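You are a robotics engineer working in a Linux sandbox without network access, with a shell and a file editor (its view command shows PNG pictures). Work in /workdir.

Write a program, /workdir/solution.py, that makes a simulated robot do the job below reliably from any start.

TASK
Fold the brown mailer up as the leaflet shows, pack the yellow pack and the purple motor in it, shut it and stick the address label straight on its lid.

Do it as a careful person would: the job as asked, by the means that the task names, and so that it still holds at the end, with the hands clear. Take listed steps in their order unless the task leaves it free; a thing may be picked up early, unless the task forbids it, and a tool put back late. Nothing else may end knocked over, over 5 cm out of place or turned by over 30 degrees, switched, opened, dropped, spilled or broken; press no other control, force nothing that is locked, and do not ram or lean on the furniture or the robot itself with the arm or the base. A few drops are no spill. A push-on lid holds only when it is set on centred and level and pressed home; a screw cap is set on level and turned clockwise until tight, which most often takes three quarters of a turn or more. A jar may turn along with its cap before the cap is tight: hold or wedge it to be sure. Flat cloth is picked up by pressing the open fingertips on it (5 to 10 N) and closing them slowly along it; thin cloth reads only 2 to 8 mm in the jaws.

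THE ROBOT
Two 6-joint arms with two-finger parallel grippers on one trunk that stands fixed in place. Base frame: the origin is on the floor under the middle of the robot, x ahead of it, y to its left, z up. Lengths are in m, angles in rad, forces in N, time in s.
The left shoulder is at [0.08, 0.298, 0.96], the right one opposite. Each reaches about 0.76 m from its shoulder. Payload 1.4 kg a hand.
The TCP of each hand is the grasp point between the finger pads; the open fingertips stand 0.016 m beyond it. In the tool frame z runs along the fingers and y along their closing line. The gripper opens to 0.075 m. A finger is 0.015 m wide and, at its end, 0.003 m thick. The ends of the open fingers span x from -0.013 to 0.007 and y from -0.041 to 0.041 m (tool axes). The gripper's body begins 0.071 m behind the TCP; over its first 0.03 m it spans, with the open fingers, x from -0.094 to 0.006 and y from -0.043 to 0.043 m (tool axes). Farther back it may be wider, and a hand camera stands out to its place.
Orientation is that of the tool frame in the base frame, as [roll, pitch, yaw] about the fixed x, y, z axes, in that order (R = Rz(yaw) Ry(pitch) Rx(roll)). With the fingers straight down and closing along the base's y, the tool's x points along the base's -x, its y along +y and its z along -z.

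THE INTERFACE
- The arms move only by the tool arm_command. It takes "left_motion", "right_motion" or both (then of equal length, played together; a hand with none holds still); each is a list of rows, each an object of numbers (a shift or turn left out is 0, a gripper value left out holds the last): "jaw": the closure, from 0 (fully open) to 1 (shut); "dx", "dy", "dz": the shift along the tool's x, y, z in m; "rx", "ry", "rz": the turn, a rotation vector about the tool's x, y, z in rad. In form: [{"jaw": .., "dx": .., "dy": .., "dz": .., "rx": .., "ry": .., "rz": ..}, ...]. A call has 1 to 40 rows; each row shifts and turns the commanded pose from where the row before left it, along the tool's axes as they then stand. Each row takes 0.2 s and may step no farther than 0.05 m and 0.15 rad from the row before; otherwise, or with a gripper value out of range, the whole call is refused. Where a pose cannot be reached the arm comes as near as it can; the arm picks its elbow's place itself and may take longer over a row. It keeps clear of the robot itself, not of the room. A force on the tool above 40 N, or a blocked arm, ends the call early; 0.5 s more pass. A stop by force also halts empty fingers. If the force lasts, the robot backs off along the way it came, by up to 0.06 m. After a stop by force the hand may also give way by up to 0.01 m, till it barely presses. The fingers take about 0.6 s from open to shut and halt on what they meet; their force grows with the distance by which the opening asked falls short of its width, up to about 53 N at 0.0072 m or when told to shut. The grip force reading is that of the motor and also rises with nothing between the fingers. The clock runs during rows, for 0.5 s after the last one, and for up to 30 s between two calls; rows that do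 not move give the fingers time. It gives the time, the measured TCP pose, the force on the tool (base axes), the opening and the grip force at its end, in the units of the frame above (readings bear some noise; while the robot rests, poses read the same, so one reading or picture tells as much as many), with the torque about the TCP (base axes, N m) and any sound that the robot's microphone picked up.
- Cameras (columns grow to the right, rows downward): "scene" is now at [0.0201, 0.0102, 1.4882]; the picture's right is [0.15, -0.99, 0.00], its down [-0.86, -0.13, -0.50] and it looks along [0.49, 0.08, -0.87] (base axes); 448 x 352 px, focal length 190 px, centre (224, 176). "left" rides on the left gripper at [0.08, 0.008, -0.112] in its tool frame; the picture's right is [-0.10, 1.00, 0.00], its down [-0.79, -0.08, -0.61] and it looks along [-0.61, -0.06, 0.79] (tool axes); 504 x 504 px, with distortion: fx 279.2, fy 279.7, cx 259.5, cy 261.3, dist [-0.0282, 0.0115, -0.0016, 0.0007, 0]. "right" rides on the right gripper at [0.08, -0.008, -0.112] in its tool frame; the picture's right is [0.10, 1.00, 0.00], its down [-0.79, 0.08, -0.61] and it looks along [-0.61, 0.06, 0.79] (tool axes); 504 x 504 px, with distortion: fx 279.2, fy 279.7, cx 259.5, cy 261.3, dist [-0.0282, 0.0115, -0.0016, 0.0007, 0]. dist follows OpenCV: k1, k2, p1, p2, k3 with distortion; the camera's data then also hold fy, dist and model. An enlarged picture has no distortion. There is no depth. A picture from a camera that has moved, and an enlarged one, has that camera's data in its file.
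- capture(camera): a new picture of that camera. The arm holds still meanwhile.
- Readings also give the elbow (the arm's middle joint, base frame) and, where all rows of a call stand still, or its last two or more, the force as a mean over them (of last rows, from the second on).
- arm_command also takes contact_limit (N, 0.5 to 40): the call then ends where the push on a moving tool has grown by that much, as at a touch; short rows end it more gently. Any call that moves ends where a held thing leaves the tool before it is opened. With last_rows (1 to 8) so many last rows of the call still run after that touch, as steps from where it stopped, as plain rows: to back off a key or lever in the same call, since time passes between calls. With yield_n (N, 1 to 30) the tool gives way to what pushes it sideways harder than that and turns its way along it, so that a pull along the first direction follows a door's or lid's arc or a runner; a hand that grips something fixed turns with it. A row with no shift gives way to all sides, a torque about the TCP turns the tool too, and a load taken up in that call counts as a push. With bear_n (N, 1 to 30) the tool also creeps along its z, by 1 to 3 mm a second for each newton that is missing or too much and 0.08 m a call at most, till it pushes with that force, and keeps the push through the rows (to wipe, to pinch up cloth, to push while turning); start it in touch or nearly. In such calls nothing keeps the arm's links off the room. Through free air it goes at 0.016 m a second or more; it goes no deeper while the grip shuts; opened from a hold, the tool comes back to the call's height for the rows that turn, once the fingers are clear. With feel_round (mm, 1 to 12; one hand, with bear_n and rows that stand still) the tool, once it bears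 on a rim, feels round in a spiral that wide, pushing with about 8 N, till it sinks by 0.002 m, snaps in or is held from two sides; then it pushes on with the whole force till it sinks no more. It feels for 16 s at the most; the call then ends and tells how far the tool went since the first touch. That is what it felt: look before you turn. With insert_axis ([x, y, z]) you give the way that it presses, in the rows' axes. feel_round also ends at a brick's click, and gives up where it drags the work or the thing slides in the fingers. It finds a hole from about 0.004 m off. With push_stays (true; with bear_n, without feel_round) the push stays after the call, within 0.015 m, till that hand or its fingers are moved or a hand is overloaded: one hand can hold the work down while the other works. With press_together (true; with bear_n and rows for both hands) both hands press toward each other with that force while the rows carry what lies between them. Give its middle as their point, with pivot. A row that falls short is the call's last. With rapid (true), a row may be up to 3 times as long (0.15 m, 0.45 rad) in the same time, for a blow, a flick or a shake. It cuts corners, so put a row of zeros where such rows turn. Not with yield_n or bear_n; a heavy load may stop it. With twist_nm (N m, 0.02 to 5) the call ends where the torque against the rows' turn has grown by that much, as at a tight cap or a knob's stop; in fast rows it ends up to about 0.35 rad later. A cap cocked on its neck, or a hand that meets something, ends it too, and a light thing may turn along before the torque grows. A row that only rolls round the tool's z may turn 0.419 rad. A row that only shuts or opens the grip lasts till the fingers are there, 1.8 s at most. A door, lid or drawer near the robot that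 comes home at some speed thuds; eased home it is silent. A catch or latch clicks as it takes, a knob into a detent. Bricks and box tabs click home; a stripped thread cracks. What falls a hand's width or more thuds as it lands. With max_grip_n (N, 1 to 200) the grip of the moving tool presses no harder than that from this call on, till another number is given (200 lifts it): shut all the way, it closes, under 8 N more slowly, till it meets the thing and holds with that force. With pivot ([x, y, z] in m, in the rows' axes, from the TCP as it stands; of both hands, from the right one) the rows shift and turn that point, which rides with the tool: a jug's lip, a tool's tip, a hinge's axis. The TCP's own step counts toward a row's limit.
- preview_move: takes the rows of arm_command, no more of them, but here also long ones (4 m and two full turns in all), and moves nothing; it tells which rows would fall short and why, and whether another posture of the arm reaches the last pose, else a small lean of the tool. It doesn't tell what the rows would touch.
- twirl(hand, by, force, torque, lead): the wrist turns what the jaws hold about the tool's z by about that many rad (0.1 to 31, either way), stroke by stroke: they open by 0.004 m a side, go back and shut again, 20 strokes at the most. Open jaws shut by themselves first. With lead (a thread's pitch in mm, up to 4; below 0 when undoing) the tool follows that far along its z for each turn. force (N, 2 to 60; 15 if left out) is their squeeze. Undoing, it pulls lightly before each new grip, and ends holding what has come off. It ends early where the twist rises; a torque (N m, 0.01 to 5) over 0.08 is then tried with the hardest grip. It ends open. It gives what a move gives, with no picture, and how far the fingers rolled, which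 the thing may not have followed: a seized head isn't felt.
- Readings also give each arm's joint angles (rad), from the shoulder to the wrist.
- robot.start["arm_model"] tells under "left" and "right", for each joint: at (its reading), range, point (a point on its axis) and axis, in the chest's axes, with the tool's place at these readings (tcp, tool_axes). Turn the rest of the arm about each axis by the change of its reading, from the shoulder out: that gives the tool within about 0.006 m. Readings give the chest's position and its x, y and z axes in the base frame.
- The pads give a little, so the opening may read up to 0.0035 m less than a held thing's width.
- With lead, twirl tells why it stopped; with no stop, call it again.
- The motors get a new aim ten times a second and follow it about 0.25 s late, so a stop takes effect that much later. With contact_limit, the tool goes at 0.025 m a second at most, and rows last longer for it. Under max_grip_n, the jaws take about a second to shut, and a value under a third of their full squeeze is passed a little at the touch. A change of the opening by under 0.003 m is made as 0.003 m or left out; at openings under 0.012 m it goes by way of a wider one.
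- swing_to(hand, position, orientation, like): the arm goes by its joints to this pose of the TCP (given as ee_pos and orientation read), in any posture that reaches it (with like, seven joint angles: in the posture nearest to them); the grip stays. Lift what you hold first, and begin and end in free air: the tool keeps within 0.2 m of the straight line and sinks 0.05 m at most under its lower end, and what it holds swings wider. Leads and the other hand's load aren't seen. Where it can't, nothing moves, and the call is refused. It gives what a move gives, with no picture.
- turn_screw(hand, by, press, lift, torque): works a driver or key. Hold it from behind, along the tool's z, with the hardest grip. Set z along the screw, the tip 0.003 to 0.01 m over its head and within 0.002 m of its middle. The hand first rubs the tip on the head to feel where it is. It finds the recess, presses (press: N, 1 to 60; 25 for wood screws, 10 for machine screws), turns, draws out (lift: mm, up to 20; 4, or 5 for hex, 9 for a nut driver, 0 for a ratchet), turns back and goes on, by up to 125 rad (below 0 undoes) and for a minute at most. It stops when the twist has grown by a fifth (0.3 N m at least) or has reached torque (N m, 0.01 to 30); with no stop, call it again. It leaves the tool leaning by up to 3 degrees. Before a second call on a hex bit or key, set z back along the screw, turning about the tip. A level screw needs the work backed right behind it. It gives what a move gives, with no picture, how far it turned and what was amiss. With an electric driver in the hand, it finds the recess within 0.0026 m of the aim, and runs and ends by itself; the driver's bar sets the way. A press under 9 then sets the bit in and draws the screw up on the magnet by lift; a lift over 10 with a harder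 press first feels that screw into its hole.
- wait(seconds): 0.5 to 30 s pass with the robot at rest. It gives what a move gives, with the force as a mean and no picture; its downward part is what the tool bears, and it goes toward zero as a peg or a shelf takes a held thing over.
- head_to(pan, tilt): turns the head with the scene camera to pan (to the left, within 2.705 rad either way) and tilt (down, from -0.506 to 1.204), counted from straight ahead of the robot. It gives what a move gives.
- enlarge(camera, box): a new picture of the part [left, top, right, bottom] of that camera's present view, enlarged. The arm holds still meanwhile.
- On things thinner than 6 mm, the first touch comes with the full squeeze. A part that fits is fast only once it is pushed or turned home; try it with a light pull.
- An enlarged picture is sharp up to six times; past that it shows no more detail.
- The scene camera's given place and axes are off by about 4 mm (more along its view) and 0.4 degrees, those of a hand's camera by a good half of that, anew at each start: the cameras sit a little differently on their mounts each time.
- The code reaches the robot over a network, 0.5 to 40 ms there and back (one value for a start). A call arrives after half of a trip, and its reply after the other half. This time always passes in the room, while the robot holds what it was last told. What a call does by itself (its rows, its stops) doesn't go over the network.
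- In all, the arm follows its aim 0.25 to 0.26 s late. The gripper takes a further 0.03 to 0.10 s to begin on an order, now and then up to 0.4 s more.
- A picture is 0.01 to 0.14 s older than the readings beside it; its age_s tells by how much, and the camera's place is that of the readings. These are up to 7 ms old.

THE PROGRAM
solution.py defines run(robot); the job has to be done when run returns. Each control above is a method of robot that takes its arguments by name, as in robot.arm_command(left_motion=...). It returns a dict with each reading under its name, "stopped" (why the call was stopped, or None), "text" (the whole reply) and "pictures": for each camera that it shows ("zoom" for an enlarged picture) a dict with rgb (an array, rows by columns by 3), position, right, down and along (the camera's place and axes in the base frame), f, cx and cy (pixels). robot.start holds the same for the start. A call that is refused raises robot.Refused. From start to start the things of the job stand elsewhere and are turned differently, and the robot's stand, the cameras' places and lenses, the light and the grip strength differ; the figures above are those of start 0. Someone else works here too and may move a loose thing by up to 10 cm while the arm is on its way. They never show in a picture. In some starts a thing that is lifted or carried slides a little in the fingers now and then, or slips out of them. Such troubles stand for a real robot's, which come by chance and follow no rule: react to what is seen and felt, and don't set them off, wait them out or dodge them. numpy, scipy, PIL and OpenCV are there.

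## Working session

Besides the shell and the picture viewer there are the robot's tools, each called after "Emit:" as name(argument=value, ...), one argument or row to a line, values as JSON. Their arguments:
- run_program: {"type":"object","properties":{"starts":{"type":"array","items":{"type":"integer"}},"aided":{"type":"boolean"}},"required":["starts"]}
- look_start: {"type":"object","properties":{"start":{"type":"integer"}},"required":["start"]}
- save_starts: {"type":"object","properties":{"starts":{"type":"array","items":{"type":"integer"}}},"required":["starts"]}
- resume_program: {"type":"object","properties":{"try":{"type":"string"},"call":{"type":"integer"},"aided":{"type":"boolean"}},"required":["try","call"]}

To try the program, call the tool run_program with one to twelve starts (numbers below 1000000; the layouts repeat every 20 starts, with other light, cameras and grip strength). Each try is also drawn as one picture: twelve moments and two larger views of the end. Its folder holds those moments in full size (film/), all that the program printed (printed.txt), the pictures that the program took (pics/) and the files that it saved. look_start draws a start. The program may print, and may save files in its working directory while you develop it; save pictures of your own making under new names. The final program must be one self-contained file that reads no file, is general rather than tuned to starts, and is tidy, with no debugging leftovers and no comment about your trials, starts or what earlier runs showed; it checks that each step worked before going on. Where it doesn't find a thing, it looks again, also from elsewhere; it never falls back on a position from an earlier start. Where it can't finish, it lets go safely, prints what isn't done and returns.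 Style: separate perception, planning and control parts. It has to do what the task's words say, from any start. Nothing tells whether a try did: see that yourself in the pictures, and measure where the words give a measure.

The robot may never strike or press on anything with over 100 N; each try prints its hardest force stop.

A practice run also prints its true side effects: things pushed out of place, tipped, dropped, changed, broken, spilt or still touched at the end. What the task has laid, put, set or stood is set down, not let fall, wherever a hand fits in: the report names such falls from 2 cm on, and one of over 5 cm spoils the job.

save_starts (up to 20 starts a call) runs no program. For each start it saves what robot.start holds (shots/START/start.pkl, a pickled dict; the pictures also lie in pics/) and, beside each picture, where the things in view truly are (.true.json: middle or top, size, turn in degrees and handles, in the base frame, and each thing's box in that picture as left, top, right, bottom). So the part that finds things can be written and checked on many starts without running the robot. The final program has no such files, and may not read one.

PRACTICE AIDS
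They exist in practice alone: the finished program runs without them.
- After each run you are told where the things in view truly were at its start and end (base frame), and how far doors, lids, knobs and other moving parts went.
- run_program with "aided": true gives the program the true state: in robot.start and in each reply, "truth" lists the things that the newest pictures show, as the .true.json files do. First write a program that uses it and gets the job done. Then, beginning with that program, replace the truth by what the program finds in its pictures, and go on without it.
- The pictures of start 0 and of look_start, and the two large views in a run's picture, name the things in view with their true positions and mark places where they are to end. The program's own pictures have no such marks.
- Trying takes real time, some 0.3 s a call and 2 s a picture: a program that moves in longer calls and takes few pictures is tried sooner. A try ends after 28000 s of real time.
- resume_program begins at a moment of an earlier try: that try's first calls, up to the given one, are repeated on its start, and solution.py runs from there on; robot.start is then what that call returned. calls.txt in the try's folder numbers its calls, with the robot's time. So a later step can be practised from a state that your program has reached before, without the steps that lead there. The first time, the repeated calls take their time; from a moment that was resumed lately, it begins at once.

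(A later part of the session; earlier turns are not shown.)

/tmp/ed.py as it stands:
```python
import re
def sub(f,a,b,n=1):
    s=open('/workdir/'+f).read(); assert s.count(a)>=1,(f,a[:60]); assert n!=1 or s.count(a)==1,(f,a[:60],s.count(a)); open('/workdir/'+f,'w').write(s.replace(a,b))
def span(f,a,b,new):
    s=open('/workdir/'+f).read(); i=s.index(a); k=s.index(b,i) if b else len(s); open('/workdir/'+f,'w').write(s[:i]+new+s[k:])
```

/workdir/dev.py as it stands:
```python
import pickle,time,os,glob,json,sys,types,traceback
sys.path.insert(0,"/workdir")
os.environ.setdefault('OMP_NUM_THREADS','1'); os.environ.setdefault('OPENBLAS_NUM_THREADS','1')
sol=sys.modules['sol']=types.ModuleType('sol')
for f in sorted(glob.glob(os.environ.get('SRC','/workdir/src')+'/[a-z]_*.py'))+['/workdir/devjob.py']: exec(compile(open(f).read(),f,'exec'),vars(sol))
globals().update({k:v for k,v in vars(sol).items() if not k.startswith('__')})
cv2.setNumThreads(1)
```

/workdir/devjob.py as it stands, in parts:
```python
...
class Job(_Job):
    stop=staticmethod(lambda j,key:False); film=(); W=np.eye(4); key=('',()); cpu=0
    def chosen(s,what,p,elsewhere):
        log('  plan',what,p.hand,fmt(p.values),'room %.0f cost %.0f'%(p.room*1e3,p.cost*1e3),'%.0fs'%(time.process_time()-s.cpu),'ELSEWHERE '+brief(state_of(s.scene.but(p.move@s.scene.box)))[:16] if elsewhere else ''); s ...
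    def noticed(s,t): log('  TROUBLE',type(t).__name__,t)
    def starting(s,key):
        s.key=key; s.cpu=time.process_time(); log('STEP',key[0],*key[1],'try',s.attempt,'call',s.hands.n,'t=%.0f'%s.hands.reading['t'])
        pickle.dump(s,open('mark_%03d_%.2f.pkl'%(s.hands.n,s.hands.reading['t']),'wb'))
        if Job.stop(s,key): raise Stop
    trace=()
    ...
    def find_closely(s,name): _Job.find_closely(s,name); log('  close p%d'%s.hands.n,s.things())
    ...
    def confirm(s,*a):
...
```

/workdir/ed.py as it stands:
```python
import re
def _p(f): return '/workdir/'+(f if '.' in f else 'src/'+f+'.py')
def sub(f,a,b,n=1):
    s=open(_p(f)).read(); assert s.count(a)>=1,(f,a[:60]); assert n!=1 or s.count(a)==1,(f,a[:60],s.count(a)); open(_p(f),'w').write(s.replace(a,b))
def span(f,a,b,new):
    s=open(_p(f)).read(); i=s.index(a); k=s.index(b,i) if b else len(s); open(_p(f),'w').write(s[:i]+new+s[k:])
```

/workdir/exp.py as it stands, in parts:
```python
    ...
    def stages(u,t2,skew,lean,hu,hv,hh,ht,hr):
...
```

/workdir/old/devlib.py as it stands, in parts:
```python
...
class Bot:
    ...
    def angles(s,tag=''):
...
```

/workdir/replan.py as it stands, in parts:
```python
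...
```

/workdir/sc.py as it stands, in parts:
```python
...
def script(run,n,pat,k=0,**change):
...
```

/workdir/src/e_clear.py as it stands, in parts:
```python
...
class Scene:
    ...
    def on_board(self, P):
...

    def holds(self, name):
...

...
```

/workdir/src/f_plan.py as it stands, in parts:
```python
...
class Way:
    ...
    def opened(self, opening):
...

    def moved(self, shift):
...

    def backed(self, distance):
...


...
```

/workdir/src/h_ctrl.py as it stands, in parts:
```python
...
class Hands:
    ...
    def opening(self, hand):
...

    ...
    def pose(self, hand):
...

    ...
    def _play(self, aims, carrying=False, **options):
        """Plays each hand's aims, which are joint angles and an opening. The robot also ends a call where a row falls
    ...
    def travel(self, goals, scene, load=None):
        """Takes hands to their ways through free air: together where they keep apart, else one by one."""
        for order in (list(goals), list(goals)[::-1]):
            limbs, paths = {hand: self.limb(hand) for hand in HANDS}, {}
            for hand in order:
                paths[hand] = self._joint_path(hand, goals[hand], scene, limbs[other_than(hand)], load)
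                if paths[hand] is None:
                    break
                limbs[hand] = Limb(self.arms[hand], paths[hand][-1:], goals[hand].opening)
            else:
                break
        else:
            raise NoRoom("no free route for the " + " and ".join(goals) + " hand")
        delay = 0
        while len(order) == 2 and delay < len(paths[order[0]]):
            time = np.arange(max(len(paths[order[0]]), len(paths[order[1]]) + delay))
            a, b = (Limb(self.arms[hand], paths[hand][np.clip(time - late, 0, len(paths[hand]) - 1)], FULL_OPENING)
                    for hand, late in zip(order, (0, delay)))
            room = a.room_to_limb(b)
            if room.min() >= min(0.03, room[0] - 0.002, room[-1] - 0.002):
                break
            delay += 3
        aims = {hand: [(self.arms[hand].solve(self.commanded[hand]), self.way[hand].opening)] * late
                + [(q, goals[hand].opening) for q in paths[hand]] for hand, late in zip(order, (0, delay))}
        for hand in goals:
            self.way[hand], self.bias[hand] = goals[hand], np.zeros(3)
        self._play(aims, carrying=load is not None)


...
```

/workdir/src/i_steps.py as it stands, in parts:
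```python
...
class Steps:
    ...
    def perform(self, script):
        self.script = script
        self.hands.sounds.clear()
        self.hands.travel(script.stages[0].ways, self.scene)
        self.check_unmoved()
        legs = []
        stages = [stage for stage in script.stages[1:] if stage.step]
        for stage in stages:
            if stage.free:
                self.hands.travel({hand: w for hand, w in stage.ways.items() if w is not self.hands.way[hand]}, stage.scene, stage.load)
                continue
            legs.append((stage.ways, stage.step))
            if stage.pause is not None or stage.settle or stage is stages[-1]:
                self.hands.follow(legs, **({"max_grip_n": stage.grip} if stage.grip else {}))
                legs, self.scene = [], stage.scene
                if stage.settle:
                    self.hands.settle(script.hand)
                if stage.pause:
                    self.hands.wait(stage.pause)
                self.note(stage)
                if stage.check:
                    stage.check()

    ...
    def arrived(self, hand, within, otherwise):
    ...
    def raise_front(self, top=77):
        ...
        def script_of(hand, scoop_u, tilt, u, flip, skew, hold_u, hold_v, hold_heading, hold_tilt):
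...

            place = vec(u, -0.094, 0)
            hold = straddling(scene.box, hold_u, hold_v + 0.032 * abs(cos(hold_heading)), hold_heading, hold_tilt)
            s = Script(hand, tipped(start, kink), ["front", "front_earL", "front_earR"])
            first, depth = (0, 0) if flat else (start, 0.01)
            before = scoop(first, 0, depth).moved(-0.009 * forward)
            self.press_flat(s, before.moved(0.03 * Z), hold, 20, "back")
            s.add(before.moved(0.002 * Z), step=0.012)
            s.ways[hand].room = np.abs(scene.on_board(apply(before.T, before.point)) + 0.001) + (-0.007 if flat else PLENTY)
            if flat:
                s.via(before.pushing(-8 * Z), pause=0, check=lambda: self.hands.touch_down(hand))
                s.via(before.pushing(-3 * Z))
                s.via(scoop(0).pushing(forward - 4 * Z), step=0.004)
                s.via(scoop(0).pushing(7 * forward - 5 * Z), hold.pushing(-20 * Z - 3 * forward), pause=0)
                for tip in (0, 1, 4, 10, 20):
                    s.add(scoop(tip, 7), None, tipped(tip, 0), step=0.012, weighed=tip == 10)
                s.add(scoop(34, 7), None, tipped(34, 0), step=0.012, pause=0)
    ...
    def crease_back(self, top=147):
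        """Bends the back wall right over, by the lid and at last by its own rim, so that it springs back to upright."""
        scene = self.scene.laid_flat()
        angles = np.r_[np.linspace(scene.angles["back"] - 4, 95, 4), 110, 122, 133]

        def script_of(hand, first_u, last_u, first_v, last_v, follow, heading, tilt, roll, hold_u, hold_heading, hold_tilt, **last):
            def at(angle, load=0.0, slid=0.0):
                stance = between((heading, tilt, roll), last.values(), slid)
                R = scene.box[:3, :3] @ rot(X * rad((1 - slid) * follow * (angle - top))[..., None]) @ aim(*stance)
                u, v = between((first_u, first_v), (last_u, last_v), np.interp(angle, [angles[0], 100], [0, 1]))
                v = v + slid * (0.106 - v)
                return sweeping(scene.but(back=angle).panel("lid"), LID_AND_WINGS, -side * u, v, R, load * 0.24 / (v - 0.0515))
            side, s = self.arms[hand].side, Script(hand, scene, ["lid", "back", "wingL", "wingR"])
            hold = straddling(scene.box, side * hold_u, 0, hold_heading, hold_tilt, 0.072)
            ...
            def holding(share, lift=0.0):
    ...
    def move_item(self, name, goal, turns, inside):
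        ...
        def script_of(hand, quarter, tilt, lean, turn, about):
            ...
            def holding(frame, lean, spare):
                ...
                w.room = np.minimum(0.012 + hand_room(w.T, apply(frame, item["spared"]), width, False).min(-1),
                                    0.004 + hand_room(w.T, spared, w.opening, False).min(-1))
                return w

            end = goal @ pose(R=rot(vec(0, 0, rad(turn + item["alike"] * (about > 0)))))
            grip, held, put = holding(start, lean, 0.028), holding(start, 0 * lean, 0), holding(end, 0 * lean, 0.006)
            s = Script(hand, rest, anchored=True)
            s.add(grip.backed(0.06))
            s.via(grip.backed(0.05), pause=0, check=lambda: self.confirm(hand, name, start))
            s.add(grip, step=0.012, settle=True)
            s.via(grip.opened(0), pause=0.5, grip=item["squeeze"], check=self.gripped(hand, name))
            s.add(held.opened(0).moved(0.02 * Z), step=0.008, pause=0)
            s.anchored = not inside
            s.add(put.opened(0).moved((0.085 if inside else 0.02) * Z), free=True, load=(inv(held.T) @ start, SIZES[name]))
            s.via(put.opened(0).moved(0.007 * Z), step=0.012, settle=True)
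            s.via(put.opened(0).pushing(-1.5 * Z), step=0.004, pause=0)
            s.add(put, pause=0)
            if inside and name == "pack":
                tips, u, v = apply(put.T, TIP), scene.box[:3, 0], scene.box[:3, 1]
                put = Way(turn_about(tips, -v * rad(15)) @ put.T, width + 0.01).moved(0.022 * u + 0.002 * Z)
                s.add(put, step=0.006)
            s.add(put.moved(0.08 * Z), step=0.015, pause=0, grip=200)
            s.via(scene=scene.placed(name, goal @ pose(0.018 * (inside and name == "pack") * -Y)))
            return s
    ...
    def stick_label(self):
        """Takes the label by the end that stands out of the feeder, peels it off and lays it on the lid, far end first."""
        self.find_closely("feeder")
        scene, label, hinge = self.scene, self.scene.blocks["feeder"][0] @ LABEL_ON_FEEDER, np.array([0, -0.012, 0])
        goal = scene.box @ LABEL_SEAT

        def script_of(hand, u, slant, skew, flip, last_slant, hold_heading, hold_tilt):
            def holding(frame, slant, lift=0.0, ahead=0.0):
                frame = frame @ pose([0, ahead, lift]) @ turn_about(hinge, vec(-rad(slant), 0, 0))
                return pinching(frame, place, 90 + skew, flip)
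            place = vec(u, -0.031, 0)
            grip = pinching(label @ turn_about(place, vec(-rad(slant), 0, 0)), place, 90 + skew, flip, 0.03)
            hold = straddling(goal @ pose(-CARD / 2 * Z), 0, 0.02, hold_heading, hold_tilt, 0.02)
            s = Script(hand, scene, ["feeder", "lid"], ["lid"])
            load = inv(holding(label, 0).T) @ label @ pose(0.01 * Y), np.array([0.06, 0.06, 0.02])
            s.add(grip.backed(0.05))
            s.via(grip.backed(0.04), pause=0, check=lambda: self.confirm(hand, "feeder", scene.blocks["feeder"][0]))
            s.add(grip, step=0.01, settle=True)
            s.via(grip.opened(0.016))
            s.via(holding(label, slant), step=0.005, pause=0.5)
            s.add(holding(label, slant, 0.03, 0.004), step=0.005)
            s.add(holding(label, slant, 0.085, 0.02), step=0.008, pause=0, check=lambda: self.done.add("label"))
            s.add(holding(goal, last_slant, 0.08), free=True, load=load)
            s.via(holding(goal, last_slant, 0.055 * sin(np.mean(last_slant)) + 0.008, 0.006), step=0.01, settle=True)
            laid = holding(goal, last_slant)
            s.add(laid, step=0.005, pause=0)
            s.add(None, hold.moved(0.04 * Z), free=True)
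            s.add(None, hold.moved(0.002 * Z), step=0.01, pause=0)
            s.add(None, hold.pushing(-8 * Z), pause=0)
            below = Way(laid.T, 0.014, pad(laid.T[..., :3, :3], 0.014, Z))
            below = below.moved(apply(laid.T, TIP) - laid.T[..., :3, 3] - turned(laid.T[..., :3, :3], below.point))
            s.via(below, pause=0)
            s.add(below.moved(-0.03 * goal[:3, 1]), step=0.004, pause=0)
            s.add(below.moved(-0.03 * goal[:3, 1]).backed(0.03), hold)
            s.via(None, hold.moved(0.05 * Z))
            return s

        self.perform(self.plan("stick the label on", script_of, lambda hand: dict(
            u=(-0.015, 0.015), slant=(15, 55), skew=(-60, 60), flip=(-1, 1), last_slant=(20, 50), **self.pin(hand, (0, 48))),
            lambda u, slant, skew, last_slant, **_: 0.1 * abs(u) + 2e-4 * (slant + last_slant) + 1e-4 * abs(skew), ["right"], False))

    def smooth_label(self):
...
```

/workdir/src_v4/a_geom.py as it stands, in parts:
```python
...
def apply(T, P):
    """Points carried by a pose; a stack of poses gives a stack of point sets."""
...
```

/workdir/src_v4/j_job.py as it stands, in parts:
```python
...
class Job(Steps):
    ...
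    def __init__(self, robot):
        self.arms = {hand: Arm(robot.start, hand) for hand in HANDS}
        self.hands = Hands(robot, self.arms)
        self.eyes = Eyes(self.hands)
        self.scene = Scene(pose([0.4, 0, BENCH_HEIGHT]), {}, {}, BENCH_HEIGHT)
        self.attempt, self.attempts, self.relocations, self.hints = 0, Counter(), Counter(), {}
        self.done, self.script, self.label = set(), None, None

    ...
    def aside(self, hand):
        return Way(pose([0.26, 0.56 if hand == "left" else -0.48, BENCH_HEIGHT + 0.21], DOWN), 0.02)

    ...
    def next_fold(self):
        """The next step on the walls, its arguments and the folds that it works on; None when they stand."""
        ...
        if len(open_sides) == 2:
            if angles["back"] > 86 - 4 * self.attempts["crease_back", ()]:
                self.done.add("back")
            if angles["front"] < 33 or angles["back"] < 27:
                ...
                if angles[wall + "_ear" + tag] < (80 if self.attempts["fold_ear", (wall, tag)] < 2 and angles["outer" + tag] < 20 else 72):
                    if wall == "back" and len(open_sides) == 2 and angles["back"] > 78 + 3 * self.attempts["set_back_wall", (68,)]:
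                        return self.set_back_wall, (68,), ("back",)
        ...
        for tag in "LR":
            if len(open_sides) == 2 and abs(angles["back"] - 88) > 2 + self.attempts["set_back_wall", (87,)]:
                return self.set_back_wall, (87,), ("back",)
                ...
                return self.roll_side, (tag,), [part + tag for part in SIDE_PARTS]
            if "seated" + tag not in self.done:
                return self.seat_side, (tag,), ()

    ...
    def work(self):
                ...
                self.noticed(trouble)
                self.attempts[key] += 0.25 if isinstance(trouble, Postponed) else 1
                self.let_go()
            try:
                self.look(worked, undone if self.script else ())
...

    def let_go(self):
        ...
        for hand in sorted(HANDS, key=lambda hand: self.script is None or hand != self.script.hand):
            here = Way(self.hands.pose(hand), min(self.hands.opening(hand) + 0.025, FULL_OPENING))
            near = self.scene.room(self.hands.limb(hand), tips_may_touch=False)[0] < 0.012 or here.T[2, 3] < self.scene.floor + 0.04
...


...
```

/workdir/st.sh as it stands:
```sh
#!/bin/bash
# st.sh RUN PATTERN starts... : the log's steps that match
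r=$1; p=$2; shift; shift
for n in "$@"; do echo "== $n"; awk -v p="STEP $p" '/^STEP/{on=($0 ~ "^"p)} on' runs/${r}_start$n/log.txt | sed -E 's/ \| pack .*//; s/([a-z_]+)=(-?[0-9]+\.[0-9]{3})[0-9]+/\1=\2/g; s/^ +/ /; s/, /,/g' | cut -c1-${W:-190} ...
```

```bash
cd /workdir && cat > e2.py <<'E'
from ed import *
sub('j_job','''            if angles["back"] > 86 - 4 * self.attempts["crease_back", ()]:''','''            if angles["back"] > 84.5 - 2.5 * self.attempts["crease again"]:''')
sub('i_steps','''        angles = np.r_[np.linspace(scene.angles["back"] - 4, 95, 4), 110, 122, 133]
''','''        angles = np.r_[np.linspace(scene.angles["back"] - 4, 95, 4), 110, 122, 133]
        self.attempts["crease again"] += scene.angles["back"] > 76
''')
sub('j_job','78 + 3 * self.attempts["set_back_wall", (68,)]:','78 + 3 * self.attempts["set_back_wall", (68,)] ** 2:')
sub('j_job','> 2 + self.attempts["set_back_wall", (87,)]:','> 2 + self.attempts["set_back_wall", (87,)] ** 2:')
sub('j_job','''            if "seated" + tag not in self.done:''','''            if "seated" + tag not in self.done and self.attempts["seat_side", (tag,)] < 3:''')
sub('j_job','''                self.attempts[key] += 0.25 if isinstance(trouble, Postponed) else 1
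''','''                self.attempts[key] += 0.25 if isinstance(trouble, Postponed) else 1
                worked = [*worked, *(name for name in FOLDS if name in str(trouble).split())]
''')
sub('h_ctrl','''        for hand in goals:
            self.way[hand], self.bias[hand] = goals[hand], np.zeros(3)
        self._play(aims, carrying=load is not None)''','''        for hand in goals:
            self.way[hand], self.bias[hand] = goals[hand], np.zeros(3)
        self._play(aims, carrying=load is not None and any(map(self.holds_something, goals)))''')
# items
sub('i_steps','''check=lambda: self.confirm(hand, name, start))''','''check=lambda: scene.holds(name) or self.confirm(hand, name, start))''')
sub('i_steps','''            s.via(put.opened(0).moved(0.007 * Z), step=0.012, settle=True)
''','''            if inside:
                s.via(put.opened(0).moved(0.08 * Z), pause=0, check=self.check_unmoved)
                s.via(put.opened(0).moved(0.048 * Z), step=0.012, pause=0, check=self.arrived(hand, 0.009, f"the {name} does not go in"))
            s.via(put.opened(0).moved(0.007 * Z), step=0.012, settle=True)
''')
# label
span('i_steps','''        self.find_closely("feeder")
        scene, label, hinge''','''        scene, label, hinge''','''        if not self.label_grip:
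            self.done.discard("label")
            self.find_closely("feeder")
''')
span('i_steps','''            s.add(grip.backed(0.05))
            s.via(grip.backed(0.04), pause=0, check=lambda: self.confirm(hand, "feeder"''','''            s.add(None, hold.moved(0.04 * Z), free=True)''','''            if not self.label_grip:
                s.add(grip.backed(0.05))
                s.via(grip.backed(0.04), pause=0, check=lambda: self.confirm(hand, "feeder", scene.blocks["feeder"][0]))
                s.add(grip, step=0.01, settle=True)
                s.via(grip.opened(0.016))
                s.via(holding(label, slant), step=0.005, pause=0.5, check=lambda: self.done.add("label"))
                s.add(holding(label, slant, 0.03, 0.004), step=0.005)
                s.add(holding(label, slant, 0.085, 0.02), step=0.008, pause=0, check=lambda: self.label_grip.update(u=u, skew=skew, flip=flip))
            s.add(holding(goal, last_slant, 0.08), free=True, load=load)
            s.via(holding(goal, last_slant, 0.055 * sin(np.mean(last_slant)) + 0.025, 0.006), pause=0, check=self.check_unmoved)
            s.via(holding(goal, last_slant, 0.055 * sin(np.mean(last_slant)) + 0.008, 0.006), step=0.01, settle=True)
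            laid = holding(goal, last_slant)
            s.add(laid, step=0.005, pause=0, check=self.label_grip.clear)
''')
sub('i_steps','''            u=(-0.015, 0.015), slant=(15, 55), skew=(-60, 60), flip=(-1, 1), last_slant=(20, 50), **self.pin(hand, (0, 48))),
''','''            u=(-0.015, 0.015), slant=(15, 55), skew=(-60, 60), flip=(-1, 1), last_slant=(20, 50), **self.pin(hand, (0, 48)))
            | {name: (value, value) for name, value in self.label_grip.items()},
''')
sub('i_steps','self.hands.travel(script.stages[0].ways, self.scene)','self.hands.travel(script.stages[0].ways, self.scene, script.stages[0].load)')
sub('j_job','self.done, self.script, self.label = set(), None, None','self.done, self.script, self.label, self.label_grip = set(), None, None, {}')
sub('j_job','''BENCH_HEIGHT + 0.21], DOWN), 0.02)''','''BENCH_HEIGHT + 0.21], DOWN), 0 if self.label_grip else 0.02)''')
sub('j_job','''here = Way(self.hands.pose(hand), min(self.hands.opening(hand) + 0.025, FULL_OPENING))''','''here = Way(self.hands.pose(hand), 0 if self.label_grip else min(self.hands.opening(hand) + 0.025, FULL_OPENING))''')
sub('devjob.py','''film=(); W=np.eye(4);''','''film=(); label_grip={}; W=np.eye(4);''')
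E
python e2.py && (python replan.py 079 'crease_back try 0' 21 26 27 33 39 30 > o1.txt 2>&1; python replan.py 076 'crease_back try 0' 14 16 18 >> o1.txt 2>&1; python replan.py 079 'stick_label try 0' 30 39 37 21 >> o1.txt 2>&1) & (sleep 2; python replan.py 079 'begin try 0' 25 28 39 >o2.txt 2>&1; python replan.py 079 'fold_ear back . try 0' 21 23 26 27 29 33 >> o2.txt 2>&1;  python replan.py 079 'fold_wing . try 0' 21 23 26 >> o2.txt 2>&1); wait; cut -c1-220 o1.txt o2.txt | head -60
```

```text
21 93 right fu=0.0708 lu=0.0538 fv=0.183 lv=0.181 follow=0.144 heading=144 tilt=68.2 roll=-109 lheading=182 ltilt=20.6 lroll=-183 room 13 cost 55
26 93 right fu=0.062 lu=0.0495 fv=0.182 lv=0.196 follow=0.0994 heading=144 tilt=67.9 roll=-112 lheading=192 ltilt=0.253 lroll=-173 room 6 cost 58
27 93 right fu=0.0876 lu=0.0543 fv=0.179 lv=0.176 follow=0.0474 heading=140 tilt=67.3 roll=-112 lheading=136 ltilt=12.5 lroll=0.662 room 6 cost 89
33 93 right fu=0.0915 lu=0.0376 fv=0.167 lv=0.195 follow=0.272 heading=149 tilt=69.2 roll=-102 lheading=164 ltilt=35.7 lroll=-70.8 room 14 cost 50
39 93 right fu=0.0949 lu=0.0509 fv=0.17 lv=0.182 follow=0.0243 heading=142 tilt=64.5 roll=-121 lheading=187 ltilt=13.3 lroll=-57.9 room 8 cost 67
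30 130 right fu=0.0608 lu=0.0362 fv=0.187 lv=0.199 follow=0.207 heading=216 tilt=45.5 roll=-25 lheading=239 ltilt=10.3 lroll=-91.5 room 12 cost 51
14 92 right fu=0.079 lu=0.0575 fv=0.185 lv=0.197 follow=0.127 heading=140 tilt=70 roll=-117 lheading=139 ltilt=7.09 lroll=-60.3 room 9 cost 59
16 92 right fu=0.0941 lu=0.0331 fv=0.176 lv=0.196 follow=0.0863 heading=142 tilt=69.5 roll=-123 lheading=157 ltilt=41.3 lroll=-78 room 1 cost 86
18 92 right fu=0.0796 lu=0.0418 fv=0.187 lv=0.2 follow=0.0628 heading=143 tilt=66.1 roll=-115 lheading=158 ltilt=6.46 lroll=-172 room 10 cost 52
30 470 right u=-2.63e-05 slant=55 skew=37.6 flip=-0.772 lslant=25.8 room 2 cost 87
39 502 right u=-0.000787 slant=27.2 skew=18.2 flip=0.721 lslant=22.4 room 5 cost 31
37 547 right u=0.00365 slant=18.2 skew=27.2 flip=-0.747 lslant=27 room -5 cost 222
21 491 right u=0.000261 slant=16.7 skew=19.7 flip=0.305 lslant=28.3 room 14 cost 13
Traceback (most recent call last):
  File "/workdir/replan.py", line 19, in <module>
    p=replan(j,'ELSE' in os.environ); print(n,c,*j.key[1],p.hand,fmt({k.replace('last_','l').replace('first_','f'):v for k,v in p.values.items() if 'hold' not in k}),'room %.0f cost %.0f'%(p.room*1e3,p.cost*1e3),flush=Tr
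  File "/workdir/replan.py", line 15, in replan
    try: getattr(j,j.key[0])(*j.key[1])
         ~~~~~~~~~~~~~~~~~~~^^^^^^^^^^^
  File "/workdir/src/j_job.py", line 234, in begin
    self.raise_front()
    ~~~~~~~~~~~~~~~~^^
  File "/workdir/src/i_steps.py", line 147, in raise_front
    self.perform(self.plan("raise the front wall", script_of, lambda hand: dict(
                 ~~~~~~~~~^^^^^^^^^^^^^^^^^^^^^^^^^^^^^^^^^^^^^^^^^^^^^^^^^^^^^^
  File "/workdir/replan.py", line 13, in plan
    ps=[Plan(j.arms,j.scene,script_of,h,ranges_of(h),dislike,0,None,elsewhere) for h in hands]; p=min(ps,key=lambda p:p.cost); p.script=script_of(p.hand,**p.values); out.append(p); raise Stop
        ~~~~^^^^^^^^^^^^^^^^^^^^^^^^^^^^^^^^^^^^^^^^^^^^^^^^^^^^^^^^^^^^^^^^^^
  File "/workdir/src/f_plan.py", line 162, in __init__
    values, self.room, self.cost = breed(judge, {**ranges, **RELOCATIONS} if elsewhere else ranges, seed, hint, 26 if elsewhere else 16)
                                   ~~~~~^^^^^^^^^^^^^^^^^^^^^^^^^^^^^^^^^^^^^^^^^^^^^^^^^^^^^^^^^^^^^^^^^^^^^^^^^^^^^^^^^^^^^^^^^^^^^^^^
  File "/workdir/src/f_plan.py", line 119, in breed
    least, cost = judge(dict(zip(ranges, values.T)), best[-1, -1] if turn else np.inf)
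                  ~~~~~^^^^^^^^^^^^^^^^^^^^^^^^^^^^^^^^^^^^^^^^^^^^^^^^^^^^^^^^^^^^^^^
  File "/workdir/src/f_plan.py", line 160, in judge
    return leeway(arms, script_of(hand, **own).stages, cost, limit, elsewhere and moves)
  File "/workdir/src/f_plan.py", line 92, in leeway
    weigh(np.minimum(w.room, 0.004 + 0.08 * slack))
    ~~~~~^^^^^^^^^^^^^^^^^^^^^^^^^^^^^^^^^^^^^^^^^^
  File "/workdir/src/f_plan.py", line 79, in weigh
    least[which] = np.minimum(least[which], room)
    ~~~~~^^^^^^^
ValueError: could not broadcast input array from shape (1200,1200) into shape (1200,)
21 133 back L left heading=8.72 tilt=43.4 roll=-56.4 lheading=47.1 ltilt=41.5 lroll=-13 turn_at=86.1 v=0.0733 room 9 cost 17
21 169 back R right heading=167 tilt=50.9 roll=-113 lheading=99.5 ltilt=48 lroll=-104 turn_at=59.4 v=0.0697 room 8 cost 20
23 133 back L left heading=17.5 tilt=40.7 roll=-42.5 lheading=41.5 ltilt=48 lroll=-13.9 turn_at=84 v=0.0738 room 9 cost 18
23 183 back R right heading=169 tilt=38.8 roll=-135 lheading=145 ltilt=48 lroll=-174 turn_at=55.4 v=0.074 room 9 cost 16
26 133 back L left heading=0.665 tilt=41.5 roll=-53.6 lheading=34.9 ltilt=48 lroll=-27.6 turn_at=74.1 v=0.074 room 9 cost 17
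26 169 back R right heading=149 tilt=54.3 roll=-119 lheading=136 ltilt=48 lroll=-134 turn_at=81.4 v=0.074 room -3 cost 66
27 144 back L left heading=25.1 tilt=36.6 roll=-29.7 lheading=36.4 ltilt=47.2 lroll=-9.63 turn_at=52.2 v=0.074 room 9 cost 12
27 170 back R right heading=187 tilt=46.7 roll=-72.7 lheading=135 ltilt=46.5 lroll=-153 turn_at=50 v=0.0731 room 3 cost 42
29 133 back L left heading=12.5 tilt=47.8 roll=-67.3 lheading=49.5 ltilt=34.4 lroll=-5.68 turn_at=87.1 v=0.0672 room 5 cost 27
29 183 back R right heading=165 tilt=55 roll=-109 lheading=138 ltilt=41.7 lroll=29.6 turn_at=79.5 v=0.0712 room -0 cost 74
33 133 back L left heading=-31.3 tilt=39.4 roll=-2.48 lheading=35.9 ltilt=44.9 lroll=-11 turn_at=50 v=0.0737 room 6 cost 32
```

```bash
cd /workdir && sed -n 60,216p src/e_clear.py; cat src/g_moves.py | sed -n 1,97p; sleep 60; tail -8 o2.txt | cut -c1-200
```

```text
    P += [(0.032 * cos(a) - 0.044, 0.032 * sin(a), z) for a in range(0, 360, 60) for z in (-0.13, -0.17)]
    P += [(0.082 + 0.017 * a, 0.02 * b, -0.116 + 0.017 * c) for a in (-1, 1) for b in (-1, 1) for c in (-1, 1)]
    return np.array(P + [(0.02, 0, -0.12), (0.05, 0, -0.12)])


class Limb:
    """An arm and its hand at a stack of joint angles: where it truly is, or where the robot takes it to be.

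    The load is a block in the tool frame."""

    def __init__(self, arm, q, opening, truly=True, load=None):
        self.q, self.opening, self.load = q, opening, load
        foot = arm.foot if truly else np.eye(4)
        T, P, A = arm.chain(q + arm.deviation(q) if truly else q)
        self.T = foot @ T
        elbow, knuckle, wrist, across = P[:, 2], P[:, 3], P[:, 4], A[:, 1]
        ahead, back = (wrist - knuckle) / WRIST, (elbow - knuckle) / FOREARM
        self.balls = apply(foot, knuckle[:, None] + np.hstack([
            WRIST_BALLS[:, :2] @ np.stack([ahead, np.cross(ahead, across)], 1),
            FOREARM_BALLS[:, :2] @ np.stack([back, np.cross(across, back)], 1)]))
        self.points = apply(self.T, hand_points(opening))

    def carried(self, T):
        limb = copy.copy(self)
        limb.T, limb.balls, limb.points = T @ self.T, apply(T, self.balls), apply(T, self.points)
        return limb

    def room_to_points(self, P, tips_may_touch=True):
        room = np.full(len(self.q), PLENTY)
        if self.load and len(P):
            room = np.minimum(room, block_room(self.T @ self.load[0], self.load[1], P))
        near = P[((P > self.points.min(0).min(0) - PLENTY) & (P < self.points.max(0).max(0) + PLENTY)).all(1)]
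        if len(near):
            room = np.minimum(room, hand_room(self.T, near, self.opening, tips_may_touch).min(-1))
        for k in np.flatnonzero(self.balls[..., 2].min(0) - BALL_RADIUS - PLENTY < P[:, 2].max(initial=0)):
            ball = self.balls[:, k]
            room = np.minimum(room, np.sqrt(np.abs((dot(P, P) - 2 * ball @ P.T).min(1) + dot(ball, ball))) - BALL_RADIUS[k])
        return room

    def room_to_floor(self, z):
        tips = np.clip(0.02 - 0.4 * (TIP[2] - hand_points(self.opening)[:, 2]), 0, 1) + 3 * np.minimum(self.points[..., 2] - z + 0.004, 0)
        low = np.minimum((self.points[..., 2] + tips).min(-1), (self.balls[..., 2] - BALL_RADIUS).min(-1))
        return (np.minimum(low, apply(self.T, block_points(*self.load, 1))[..., 2].min(-1)) if self.load else low) - z

    def room_to_trunk(self):
        away = lambda P: np.hypot(np.maximum(P[..., 0] - TRUNK_FRONT, 0), np.maximum(P[..., 2] - TRUNK_TOP, 0))
        return np.minimum(away(self.points).min(-1), (away(self.balls) - BALL_RADIUS)[:, :5].min(-1))

    def room_to_limb(self, other):
        apart = self.balls[:, :, None] - other.balls[:, None]
        room = [(np.sqrt(dot(apart, apart)) - BALL_RADIUS - BALL_RADIUS[:, None]).min((1, 2))]
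        for a, b in ((self, other), (other, self)):
            room += [hand_room(a.T, b.points, a.opening, False).min(-1) + 0.004,
                     (hand_room(a.T, b.balls, a.opening, False) - BALL_RADIUS).min(-1)]
        return np.min(room, 0) - 0.002

    def pierces(self, panels):
        """Whether a finger goes through one of the panels, which lie at these poses."""
        edges = apply(self.T, finger_corners(self.opening, 0.012) + finger_corners(self.opening, FINGER_LENGTH))
        through = np.zeros(len(self.q), bool)
        for name, T in panels.items():
            a, b = np.split(((edges.reshape(-1, 3) - T[:3, 3]) @ T[:3, :3]).reshape(edges.shape), 2, 1)
            crossing = a[..., 2] * b[..., 2] < 0
            if crossing.any():
                a, b = a[crossing], b[crossing]
                through[np.nonzero(crossing)[0][beyond(OUTLINES[name], a + (b - a) * a[:, 2:] / (a - b)[:, 2:]) < -0.002]] = True
        return through


def block_points(T, size, gap=0.016):
    """Points on the sides and the top of a block whose middle is at pose T."""
    grid = np.stack(np.meshgrid(*[np.linspace(-0.5, 0.5, int(s / gap) + 2) for s in size]), -1).reshape(-1, 3)
    return apply(T, grid[(np.abs(grid[:, :2]).max(1) > 0.499) | (grid[:, 2] > 0.499)] * size)


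def block_room(T, size, P):
    return np.max([np.abs(along) - length / 2 for along, length in zip(coordinates(T, P), size)], 0).min(-1)


class Scene:
    """What is known of the workplace: the mailer's pose and fold angles, and the blocks around it."""

    def __init__(self, box, angles, blocks, floor, board=None):
        self.box, self.blocks, self.floor, self.board = box, dict(blocks), floor, board
        self.angles = {**dict.fromkeys(HINGES, 0.0), **angles}

    def but(self, box=None, **angles):
        return Scene(self.box if box is None else box, {**self.angles, **angles}, self.blocks, self.floor, self.board)

    def laid_flat(self):
        """The scene once the base, if it stands tipped about its back crease, is pressed down."""
        level = pose(np.r_[apply(self.box, BACK_CREASE)[:2], self.floor], rot(Z * yaw_of(self.box)))
        return self.but(level @ pose(-BACK_CREASE))

    def panel(self, name):
        return self.box @ panel_pose(name, self.angles)

    @cached_property
    def points(self):
        return {name: apply(self.panel(name), P) for name, P in PANEL_POINTS.items()}

    @cached_property
    def raised(self):
        """The poses of the panels that stand up from the board."""
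        return {name: self.panel(name) for name, P in self.points.items() if P[:, 2].max() > self.floor + 0.004}

    @cached_property
    def _distances(self):
        shapes = [(apply(self.panel(name), P) - self.box[:3, 3])[:, :2] * 500 + 250 for name, P in PANEL_CORNERS.items()]
        outside = np.uint8(paint((500, 500), shapes) == 0)
        return (cv2.distanceTransform(outside, cv2.DIST_L2, 5) - cv2.distanceTransform(1 - outside, cv2.DIST_L2, 5)) / 500

    def off_mailer(self, P):
        """How far points lie outside the mailer, as seen from above."""
        return sample(self._distances, (P - self.box[:3, 3])[..., :2] * 500 + 250)

    def on_board(self, P):
        return -beyond(self.board[:, :2], P)

    def holds(self, name):
        return name in self.blocks and beyond(OUTLINES["base"], apply(inv(self.box), self.blocks[name][0][:3, 3])) < 0

    def with_mailer_moved(self, T):
        blocks = {name: (T @ at if self.holds(name) else at, size) for name, (at, size) in self.blocks.items()}
        return Scene(T @ self.box, self.angles, blocks, self.floor, self.board)

    def room_to_move(self, moved):
        """Room of the mailer to the things around it and to the board's rim after each of these moves."""
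        things = np.vstack([block_points(*block) for name, block in self.blocks.items() if not self.holds(name)])
        corners = apply(moved, np.vstack([apply(self.panel(name), P) for name, P in PANEL_CORNERS.items()]))
        return np.min([self.off_mailer(apply(inv(moved), things[things[:, 2] < self.floor + 0.005])).min(-1),
                       self.on_board(corners[:, :4]).min(-1), corners[..., 0].min(-1) - TRUNK_FRONT,
                       self.board[:, 0].max() + BEHIND_BOARD - corners[..., 0].max(-1)], 0)

    def placed(self, name, T):
        """The scene with a block at another pose, or without it."""
        blocks = {**self.blocks, name: (T, SIZES[name])}
        return Scene(self.box, self.angles, {k: block for k, block in blocks.items() if block[0] is not None}, self.floor, self.board)

    def room(self, limb, touched=(), tips_may_touch=True, moved=None):
        """Room of a limb to all but the other arm; the fingers may lie against the touched things.

        The mailer may be taken as moved, differently for each of the limb's postures."""
        room = np.minimum(limb.room_to_floor(self.floor), limb.room_to_trunk())
        if self.board is not None:
            tips = limb.points[:, :4]
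            room = np.min([room, self.board[:, 0].max() + BEHIND_BOARD - limb.points[..., 0].max(-1),
                           np.where(tips[..., 2] < self.floor + 0.006, self.on_board(tips) + 0.03, PLENTY).min(-1)], 0)
        near, apart, things = ([np.zeros((0, 3))] for _ in range(3))
        things += [block_points(*block) for name, block in self.blocks.items() if name not in touched and not self.holds(name)]
        apart += [block_points(*block) for name, block in self.blocks.items() if self.holds(name)]
        for name in self.raised:
            (near if name in touched else apart).append(self.points[name][self.points[name][:, 2] > self.floor + 0.004])
        room = np.minimum(room, limb.room_to_points(np.vstack(things), tips_may_touch))
        limb = limb if moved is None else limb.carried(inv(moved))
        return np.min([room, limb.room_to_points(np.vstack(apart), tips_may_touch), limb.room_to_points(np.vstack(near)) + 0.012,
                       np.where(limb.pierces({name: T for name, T in self.raised.items() if name not in touched}), -0.005, PLENTY)], 0)


# ======================================================================================
# Planning: the ways of the fingertips, in the frame of the mailer
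# ======================================================================================
TIP_HALF_WIDTH = 0.007
SET_SHARE = 0.56           # of the angle at which a crease is held for some seconds, it keeps this share
SHUT_FINGERS = np.array([p for s in np.arange(0, 0.081, 0.005) for p in finger_corners(0, s)]) - TIP
LID_AND_WINGS = both_halves([(0.126, 0.11), (0.126, 0.28)])
FRONT_AND_EARS = both_halves([(0.127, -0.1165), (0.127, -0.05)])
BLANK_BARS = both_halves([(0.218, -0.046), (0.218, 0.046)]), both_halves([(0.066, -0.1165), (0.066, 0.27)])
PUSHED_EDGES = np.array([[(side * u, v, 0), (side * out_u, out_v, 0)] for side in (-1, 1) for u, v, out_u, out_v in (
    (0.07, -0.1165, 0, -1), (0.1272, -0.085, 1, 0), (0.195, -0.047, 0, -1), (0.195, 0.047, 0, 1), (0.128, 0.176, 1, 0), (0.067, 0.245, 1, 0))])

# Of each item: where it is gripped, its widths there, the quarter turns between grips, the squeeze, points that the
# fingers keep off, the turn after which it looks the same, where it is set down in the mailer (u, v, yaw), the play in
# that yaw, and the span of u in which it may end.
ITEMS = {"pack": dict(grip=(0, 0, 0.004), widths=np.array([0.04, 0.056]), every=1, squeeze=9, spared=[(0, 0, -0.1)],
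                        alike=180, seat=(0.02, 0.004, 90), turns=(0, 0), span=(0.026, 0.044)),
         "motor": dict(grip=(0.019, 0, -0.007), widths=np.array([0.026, 0.026]), every=2, squeeze=30, alike=0,
                        spared=[(0.006, y, z) for y in (-0.014, 0.014) for z in (-0.01, 0.002)] + [(-0.026, 0, 0.018)],
                        seat=(-0.023, 0.004, -90), turns=(-180, 180), span=(-0.031, -0.008))}
LABEL_SEAT = pose([0.008, 0.001, 0.0665])


def tip_reach(R, direction, opening=0.0):
    """How far the fingertips stand out from their middle in a direction."""
    return TIP_HALF_WIDTH * np.abs(dot(R[..., 0], direction)) + (opening / 2 + FINGER_END) * np.abs(dot(R[..., 1], direction))


def pad(R, opening, direction):
    """The end of the pad that faces in this direction."""
    return vec(0, -np.sign(dot(R[..., 1], direction)) * opening / 2, TIP[2])


def straddling(box, u, v, heading, tilt, opening=0.06):
    """Both fingertips set on the flat card, apart, so that it can neither slide nor turn."""
    R = aim(heading, tilt, heading + 180)
    return way(box, vec(u, v, CARD / 2 + tip_reach(R, Z)), R, opening)


def scooping(scene, u, R, opening, squeeze, lift, depth):
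    """A pad, with the axes R (base frame), against the front wall's free edge, which friction carries round the back crease."""
    edge = apply(scene.panel("front"), vec(u, -0.1165, 0))
    along = unit(apply(scene.panel("front"), -0.1165 * Y) - apply(scene.box, BACK_CREASE))
    return way(np.eye(4), edge - CARD / 3 * Z, R, opening, pad(R, opening, np.cross(Z, scene.box[:3, 0])) - depth * Z,
               lift * np.cross(along, scene.box[:3, 0]) - squeeze * along)


def sweeping(frame, outline, u, v, R, push=0.0, parts=()):
    """Shut fingers with the axes R (base frame) against the outer face of a panel that lies at this frame.

    They should not cross its rim steeply; of its parts, they should touch the first and stay off the others."""
    R = frame[:3, :3].T @ R
    P = vec(u, v, 0)[..., None, :] + SHUT_FINGERS @ np.swapaxes(R, -1, -2)
    reach = [(P[..., 2] - np.maximum(beyond(part, P), 0)).max(-1) for part in (outline, *parts)]
    w = way(frame, vec(u, v, -reach[0] - CARD / 2), R, force=vec(0, 0, push))
    w.room = np.minimum(0.085 + 0.11 * R[..., 2, 2], 0.009 + 1.5 * (reach[1] - np.max(reach[2:], 0)) if parts else PLENTY)
    return w


def sparing_wing(w, scene, tag):
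    """A way that lifts the lid by a wing. It has no room where the wing's crease would give before the back wall's,
    unless the fingers lie so flat under the wing that it cannot slip off them."""
    T = inv(scene.panel("lid")) @ w.T
    P = apply(T, SHUT_FINGERS + TIP)
    first = np.argmax(P[..., 2] - 3 * np.maximum(beyond(OUTLINES["wing" + tag], P), 0), -1)
    touch = np.take_along_axis(P, first[..., None, None], -2)[..., 0, :]
    levers, flank = (abs(touch[..., 0]) - OUTLINES["lid"][0, 0]) / (touch[..., 1] - BACK_CREASE[1]), np.abs(touch - apply(T, TIP))
    w.room = np.minimum(w.room, np.maximum(0.16 * (0.42 - levers), 0.06 * (1 - np.arctan2(flank[..., 2], flank[..., 0]))))
    return w


def rectangle(u0, u1, v0, v1):
    return np.array([(u0, v0), (u1, v0), (u1, v1), (u0, v1)])


def with_one_finger(shut, opening, direction):
    """The way of shut fingers, made by the one of the open fingers that lies toward this direction."""
    point = pad(shut.T[..., :3, :3], opening, -direction)
    return Way(shut.T @ pose(TIP - point), opening, point, shut.force)


def pinching(frame, place, heading, flip, opening=0.0):
    """The jaws round a panel that lies at this frame, the fingers pointing along `heading` in its plane."""
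    z = vec(cos(heading), sin(heading), 0)
    y = (np.sign(flip) + 0 * heading)[..., None] * Z
    return way(frame, place, np.stack([np.cross(y, z), y, z], -1), opening)


def leaning(across, lean):
    """Tool axes with the jaws closing along u: the tips swung toward +u by `across`, and toward +v by `lean`."""
    return rot(vec(0, -rad(across), 0)) @ aim(90, lean, -90)


def between(first, last, share):
    return [a + share * (b - a) for a, b in zip(first, last)]
33 133 back L left heading=-31.3 tilt=39.4 roll=-2.48 lheading=35.9 ltilt=44.9 lroll=-11 turn_at=50 v=0.0737 room 6 cost 32
33 159 back R right heading=150 tilt=53.6 roll=-125 lheading=149 ltilt=45.5 lroll=48.6 turn_at=87.7 v=0.074 room -3 cost 133
21 433 L left heading=0.993 tilt=31.4 roll=-74.1 lheading=55.9 ltilt=68.8 lroll=-70.5 turn_at=105 v=0.162 room 18 cost 2
21 445 R right heading=177 tilt=50.8 roll=-128 lheading=129 ltilt=68.8 lroll=-86 turn_at=77.8 v=0.168 room 9 cost 18
23 420 L left heading=1.55 tilt=60.3 roll=-151 lheading=38.8 ltilt=70.5 lroll=-152 turn_at=103 v=0.162 room 18 cost 2
23 432 R right heading=183 tilt=60.4 roll=-40.6 lheading=137 ltilt=75 lroll=-53.5 turn_at=80.1 v=0.163 room 8 cost 20
26 350 L left heading=-3.73 tilt=57.9 roll=-164 lheading=30.8 ltilt=71.8 lroll=-165 turn_at=102 v=0.162 room 17 cost 2
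26 362 R right heading=184 tilt=37.2 roll=-108 lheading=124 ltilt=59.3 lroll=-46.2 turn_at=85.4 v=0.163 room 9 cost 15
```

```bash
cd /workdir && python - <<'E'
from ed import *
sub('i_steps','scene.on_board(apply(before.T, before.point))','scene.on_board(apply(scene.box, vec(scoop_u, -0.1255, 0)))')
E
(ELSE=1 python replan.py 079 'fold_ear back R try 0' 26 29 33 27 > o1.txt 2>&1) & python replan.py 079 'begin try 0' 25 28 39 21 >o2.txt 2>&1; wait; cut -c1-220 o1.txt o2.txt | head -30; W=230 ./st.sh 079 'fold_ear back R' 26 33 | grep -E "plan|==" | head; cat why.py | head -30
```

```text
26 169 back R right heading=183 tilt=58 roll=-63 lheading=81.6 ltilt=19 lroll=-67.7 turn_at=100 v=0.0707 room -9 cost 184
29 183 back R right heading=182 tilt=55.3 roll=-93.5 lheading=115 ltilt=47.9 lroll=-111 turn_at=55.5 v=0.0714 room 8 cost 22
33 159 back R right heading=171 tilt=55.5 roll=-107 lheading=115 ltilt=46.6 lroll=-115 turn_at=94.3 v=0.0716 room -0 cost 66
27 170 back R right heading=147 tilt=48.4 roll=-133 lheading=112 ltilt=47.5 lroll=-113 turn_at=68.3 v=0.0712 room 2 cost 56
25 62 left scoop_u=0.0223 tilt=7.64 u=-0.0284 flip=-0.371 skew=-19 room 7 cost 28
28 62 right scoop_u=0.0313 tilt=7.18 u=0.0324 flip=-0.379 skew=18.4 room 4 cost 20
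39 62 right scoop_u=0.0374 tilt=8.19 u=0.0389 flip=0.0783 skew=-0.13 room 17 cost 3
21 62 left scoop_u=-0.0572 tilt=9 u=-0.062 flip=0.653 skew=-37.1 room 4 cost 30
== 26
 plan fold the back_earR right hold_u=0.038 hold_skew=-41.5 hold_flip=0.868 heading=130 tilt=50 roll=-146 last_heading=132 last_tilt=32 last_roll=-197 turn_at=83.6 v=0.073 room 2 cost 43 9s 
 plan fold the back_earR right hold_u=0.044 hold_skew=-36.1 hold_flip=1 heading=131 tilt=49.7 roll=-145 last_heading=130 last_tilt=37.1 last_roll=-185 turn_at=82 v=0.073 room 3 cost 36 13s ELSEWHERE 482 31 -64.3 fro
== 33
 plan fold the back_earR right hold_u=0.048 hold_skew=-0.279 hold_flip=0.975 heading=157 tilt=57.9 roll=-119 last_heading=124 last_tilt=48 last_roll=-111 turn_at=69 v=0.073 room 7 cost 40 9s 
 plan fold the back_earR right hold_u=0.053 hold_skew=-0.94 hold_flip=1 heading=157 tilt=55.1 roll=-118 last_heading=121 last_tilt=47.8 last_roll=-110 turn_at=54 v=0.069 room 8 cost 26 13s ELSEWHERE 444 174 -75.2 fr
 plan move the mailer right u=0.028 skew=0.005 flip=-0.964 room 19 cost 5 4s 
 plan fold the back_earR right hold_u=0.054 hold_skew=-0.728 hold_flip=1 heading=157 tilt=55.4 roll=-118 last_heading=121 last_tilt=48 last_roll=-112 turn_at=53.1 v=0.069 room 8 cost 26 8s 
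"""why.py START [markfile] : per-stage room of the next step's plan for both hands"""
__name__='x'
exec(open('/workdir/dry.py').read())
def explain(j,script):
    o=[]
    for k,st in enumerate(script.stages):
        if not st.weighed: continue
        r={}; L={}
        for h,w in st.ways.items():
            a=j.arms[h]; q=a.joints_for(w.T); L[h]=Limb(a,q[None],w.opening)
            s=min(a.slack(q),a.slack(q+a.lead(q,w.force,w.point)),a.slack(a.solve(inv(a.foot)@w.T)))
            r[h[0]+'reach']=0.004+0.08*s; r[h[0]+'scene']=st.scene.room(L[h],st.touched[h])[0]; r[h[0]+'own']=np.min(w.room)
        if len(L)==2: r['arms']=L['left'].room_to_limb(L['right'])[0]
        t=' '.join('%s=%.0f'%(n,v*1e3) for n,v in r.items() if v<0.01)
        if t: o.append('%d: %s'%(k,t))
    print('   ','; '.join(o))
def plan(what,script_of,ranges_of,dislike=None,hands=HANDS,movable=True):
    for h in hands:
        p=Plan(j.arms,j.scene,script_of,h,ranges_of(h),dislike,0,None); print(what,h,fmt(p.values),'room %.0f cost %.0f'%(p.room*1e3,p.cost*1e3)); explain(j,script_of(h,**p.values))
    raise Stop
j=dry_job(int(sys.argv[1]))
if len(sys.argv)>2:
    m=pickle.load(open(glob.glob(sys.argv[2] if sys.argv[2][0]=='/' else '/workdir/'+sys.argv[2])[0],'rb')); j.scene,j.done,j.attempts=m.scene,m.done,m.attempts; j.arms.update(m.arms)
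j.plan=plan
try: f,a,_=j.next_step(); f(*a)
except Stop: pass
```

```bash
cd /workdir && (python why.py 6 'runs/079_start26/mark_169_*' >o1.txt 2>&1; python why.py 7 'runs/079_start27/mark_170_*' >>o1.txt 2>&1 ) & python why.py 13 'runs/079_start33/mark_159_*' > o2.txt 2>&1; wait; cut -c1-600 o1.txt o2.txt; cat top.py | head -20; for n in 26 33 27 29; do W=150 ./st.sh 079 'fold_ear back L' $n | grep look | tail -1;  grep -m1 look runs/079_start$n/log.txt | sed 's/.*| //'; done
```

```text
fold the back_earR right hold_u=0.0409 hold_skew=-37.3 hold_flip=0.68 heading=149 tilt=54.3 roll=-119 last_heading=136 last_tilt=48 last_roll=-134 turn_at=81.4 v=0.074 room -3 cost 66
    4: rreach=-1 rown=-3; 5: rown=2; 6: rown=2; 14: rscene=7
fold the back_earR right hold_u=0.0306 hold_skew=-40.5 hold_flip=0.953 heading=187 tilt=46.7 roll=-72.7 last_heading=135 last_tilt=46.5 last_roll=-153 turn_at=50 v=0.0731 room 3 cost 42
    4: rown=3; 12: rscene=9; 14: rscene=8
fold the back_earR right hold_u=0.0529 hold_skew=-8.97 hold_flip=1 heading=150 tilt=53.6 roll=-125 last_heading=149 last_tilt=45.5 last_roll=48.6 turn_at=87.7 v=0.074 room -3 cost 133
    0: lreach=-3; 4: rown=-3; 5: rown=9; 6: rown=9; 7: rown=10; 8: rown=10; 12: rscene=4; 13: rown=9; 14: rscene=5 rown=9; 17: rscene=7 arms=10; 18: rscene=7 arms=10; 23: rscene=7
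exec(open('/workdir/dev.py').read())
def draw(S,board=None,extra=None,title=''):
    im=np.full((330,480,3),255,np.uint8); k=400
    px=lambda P: np.c_[240-k*P[:,1],330-k*(P[:,0]-0.03)].astype(np.int32)
    if board is not None: cv2.fillPoly(im,[px(board[:2]+np.array([[-.21,-.43],[-.21,.43],[.21,.43],[.21,-.43]]))],(190,220,190))
    for n,o in OUTLINES.items():
        P=px(apply(S.panel(n),np.c_[o,0*o[:,0]])); cv2.fillPoly(im,[P],(120,160,200) if n!='front' else (60,60,220)); cv2.polylines(im,[P],True,(0,0,0))
    for n,(T,s) in S.blocks.items(): cv2.polylines(im,[px(apply(T,np.array([[-1,-1,0],[-1,1,0],[1,1,0],[1,-1,0]])*s/2))],True,(200,0,0),2)
    for y in(-.3,.3): cv2.circle(im,tuple(px(np.array([[.06,y]]))[0].tolist()),10,(0,0,0),-1)
    cv2.line(im,(0,int(330-k*.14)),(480,int(330-k*.14)),(128,128,128)); cv2.putText(im,title,(5,25),0,0.8,(0,0,0),2)
    return im
def board_of(n):
    for f in glob.glob(f'/workdir/shots/{n}/pics/*.true.json'):
        d=json.load(open(f))
        for t in (d if isinstance(d,list) else d.get('things',d)):
            if t['name']=='parcel board': return np.array(t['centre'])
if __name__=='__main__':
    ims=[]
    for n in range(20):
        S=start_scene(n); b=board_of(n)
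 look p168 492 30 -66.1 front=84 back=65 feL=-7 beL=87 wingL=-6 feR=-6 beR=-12 wingR=10 
pack 548 192 175 (1 -1 -2) motor 435 366 90 (2 1 -1) feeder 501 -308 -90 (-1 1 -0)
 look p144 421 200 -73.0 front=64(!68) back=78 beL=95 beR=-30 
pack 616 434 161 (-2 -2 -1) motor 523 315 -25 (2 -1 -4) feeder 447 -180 -92 (-0 1 -2)
 look p155 484 62 -100.3 front=81 back=62 beL=84 wingR=11 
pack 622 258 40 (-5 -1 2) motor 402 329 -25 (2 -1 -4) feeder 496 -247 -91 (0 0 -1)
 look p168 404 124 -81.6 front=69(!72) back=79 beL=95 beR=-36 
pack 533 332 144 (-3 -0 -1) motor 434 459 105 (-4 0 2) feeder 397 -189 -90 (3 2 1)
```

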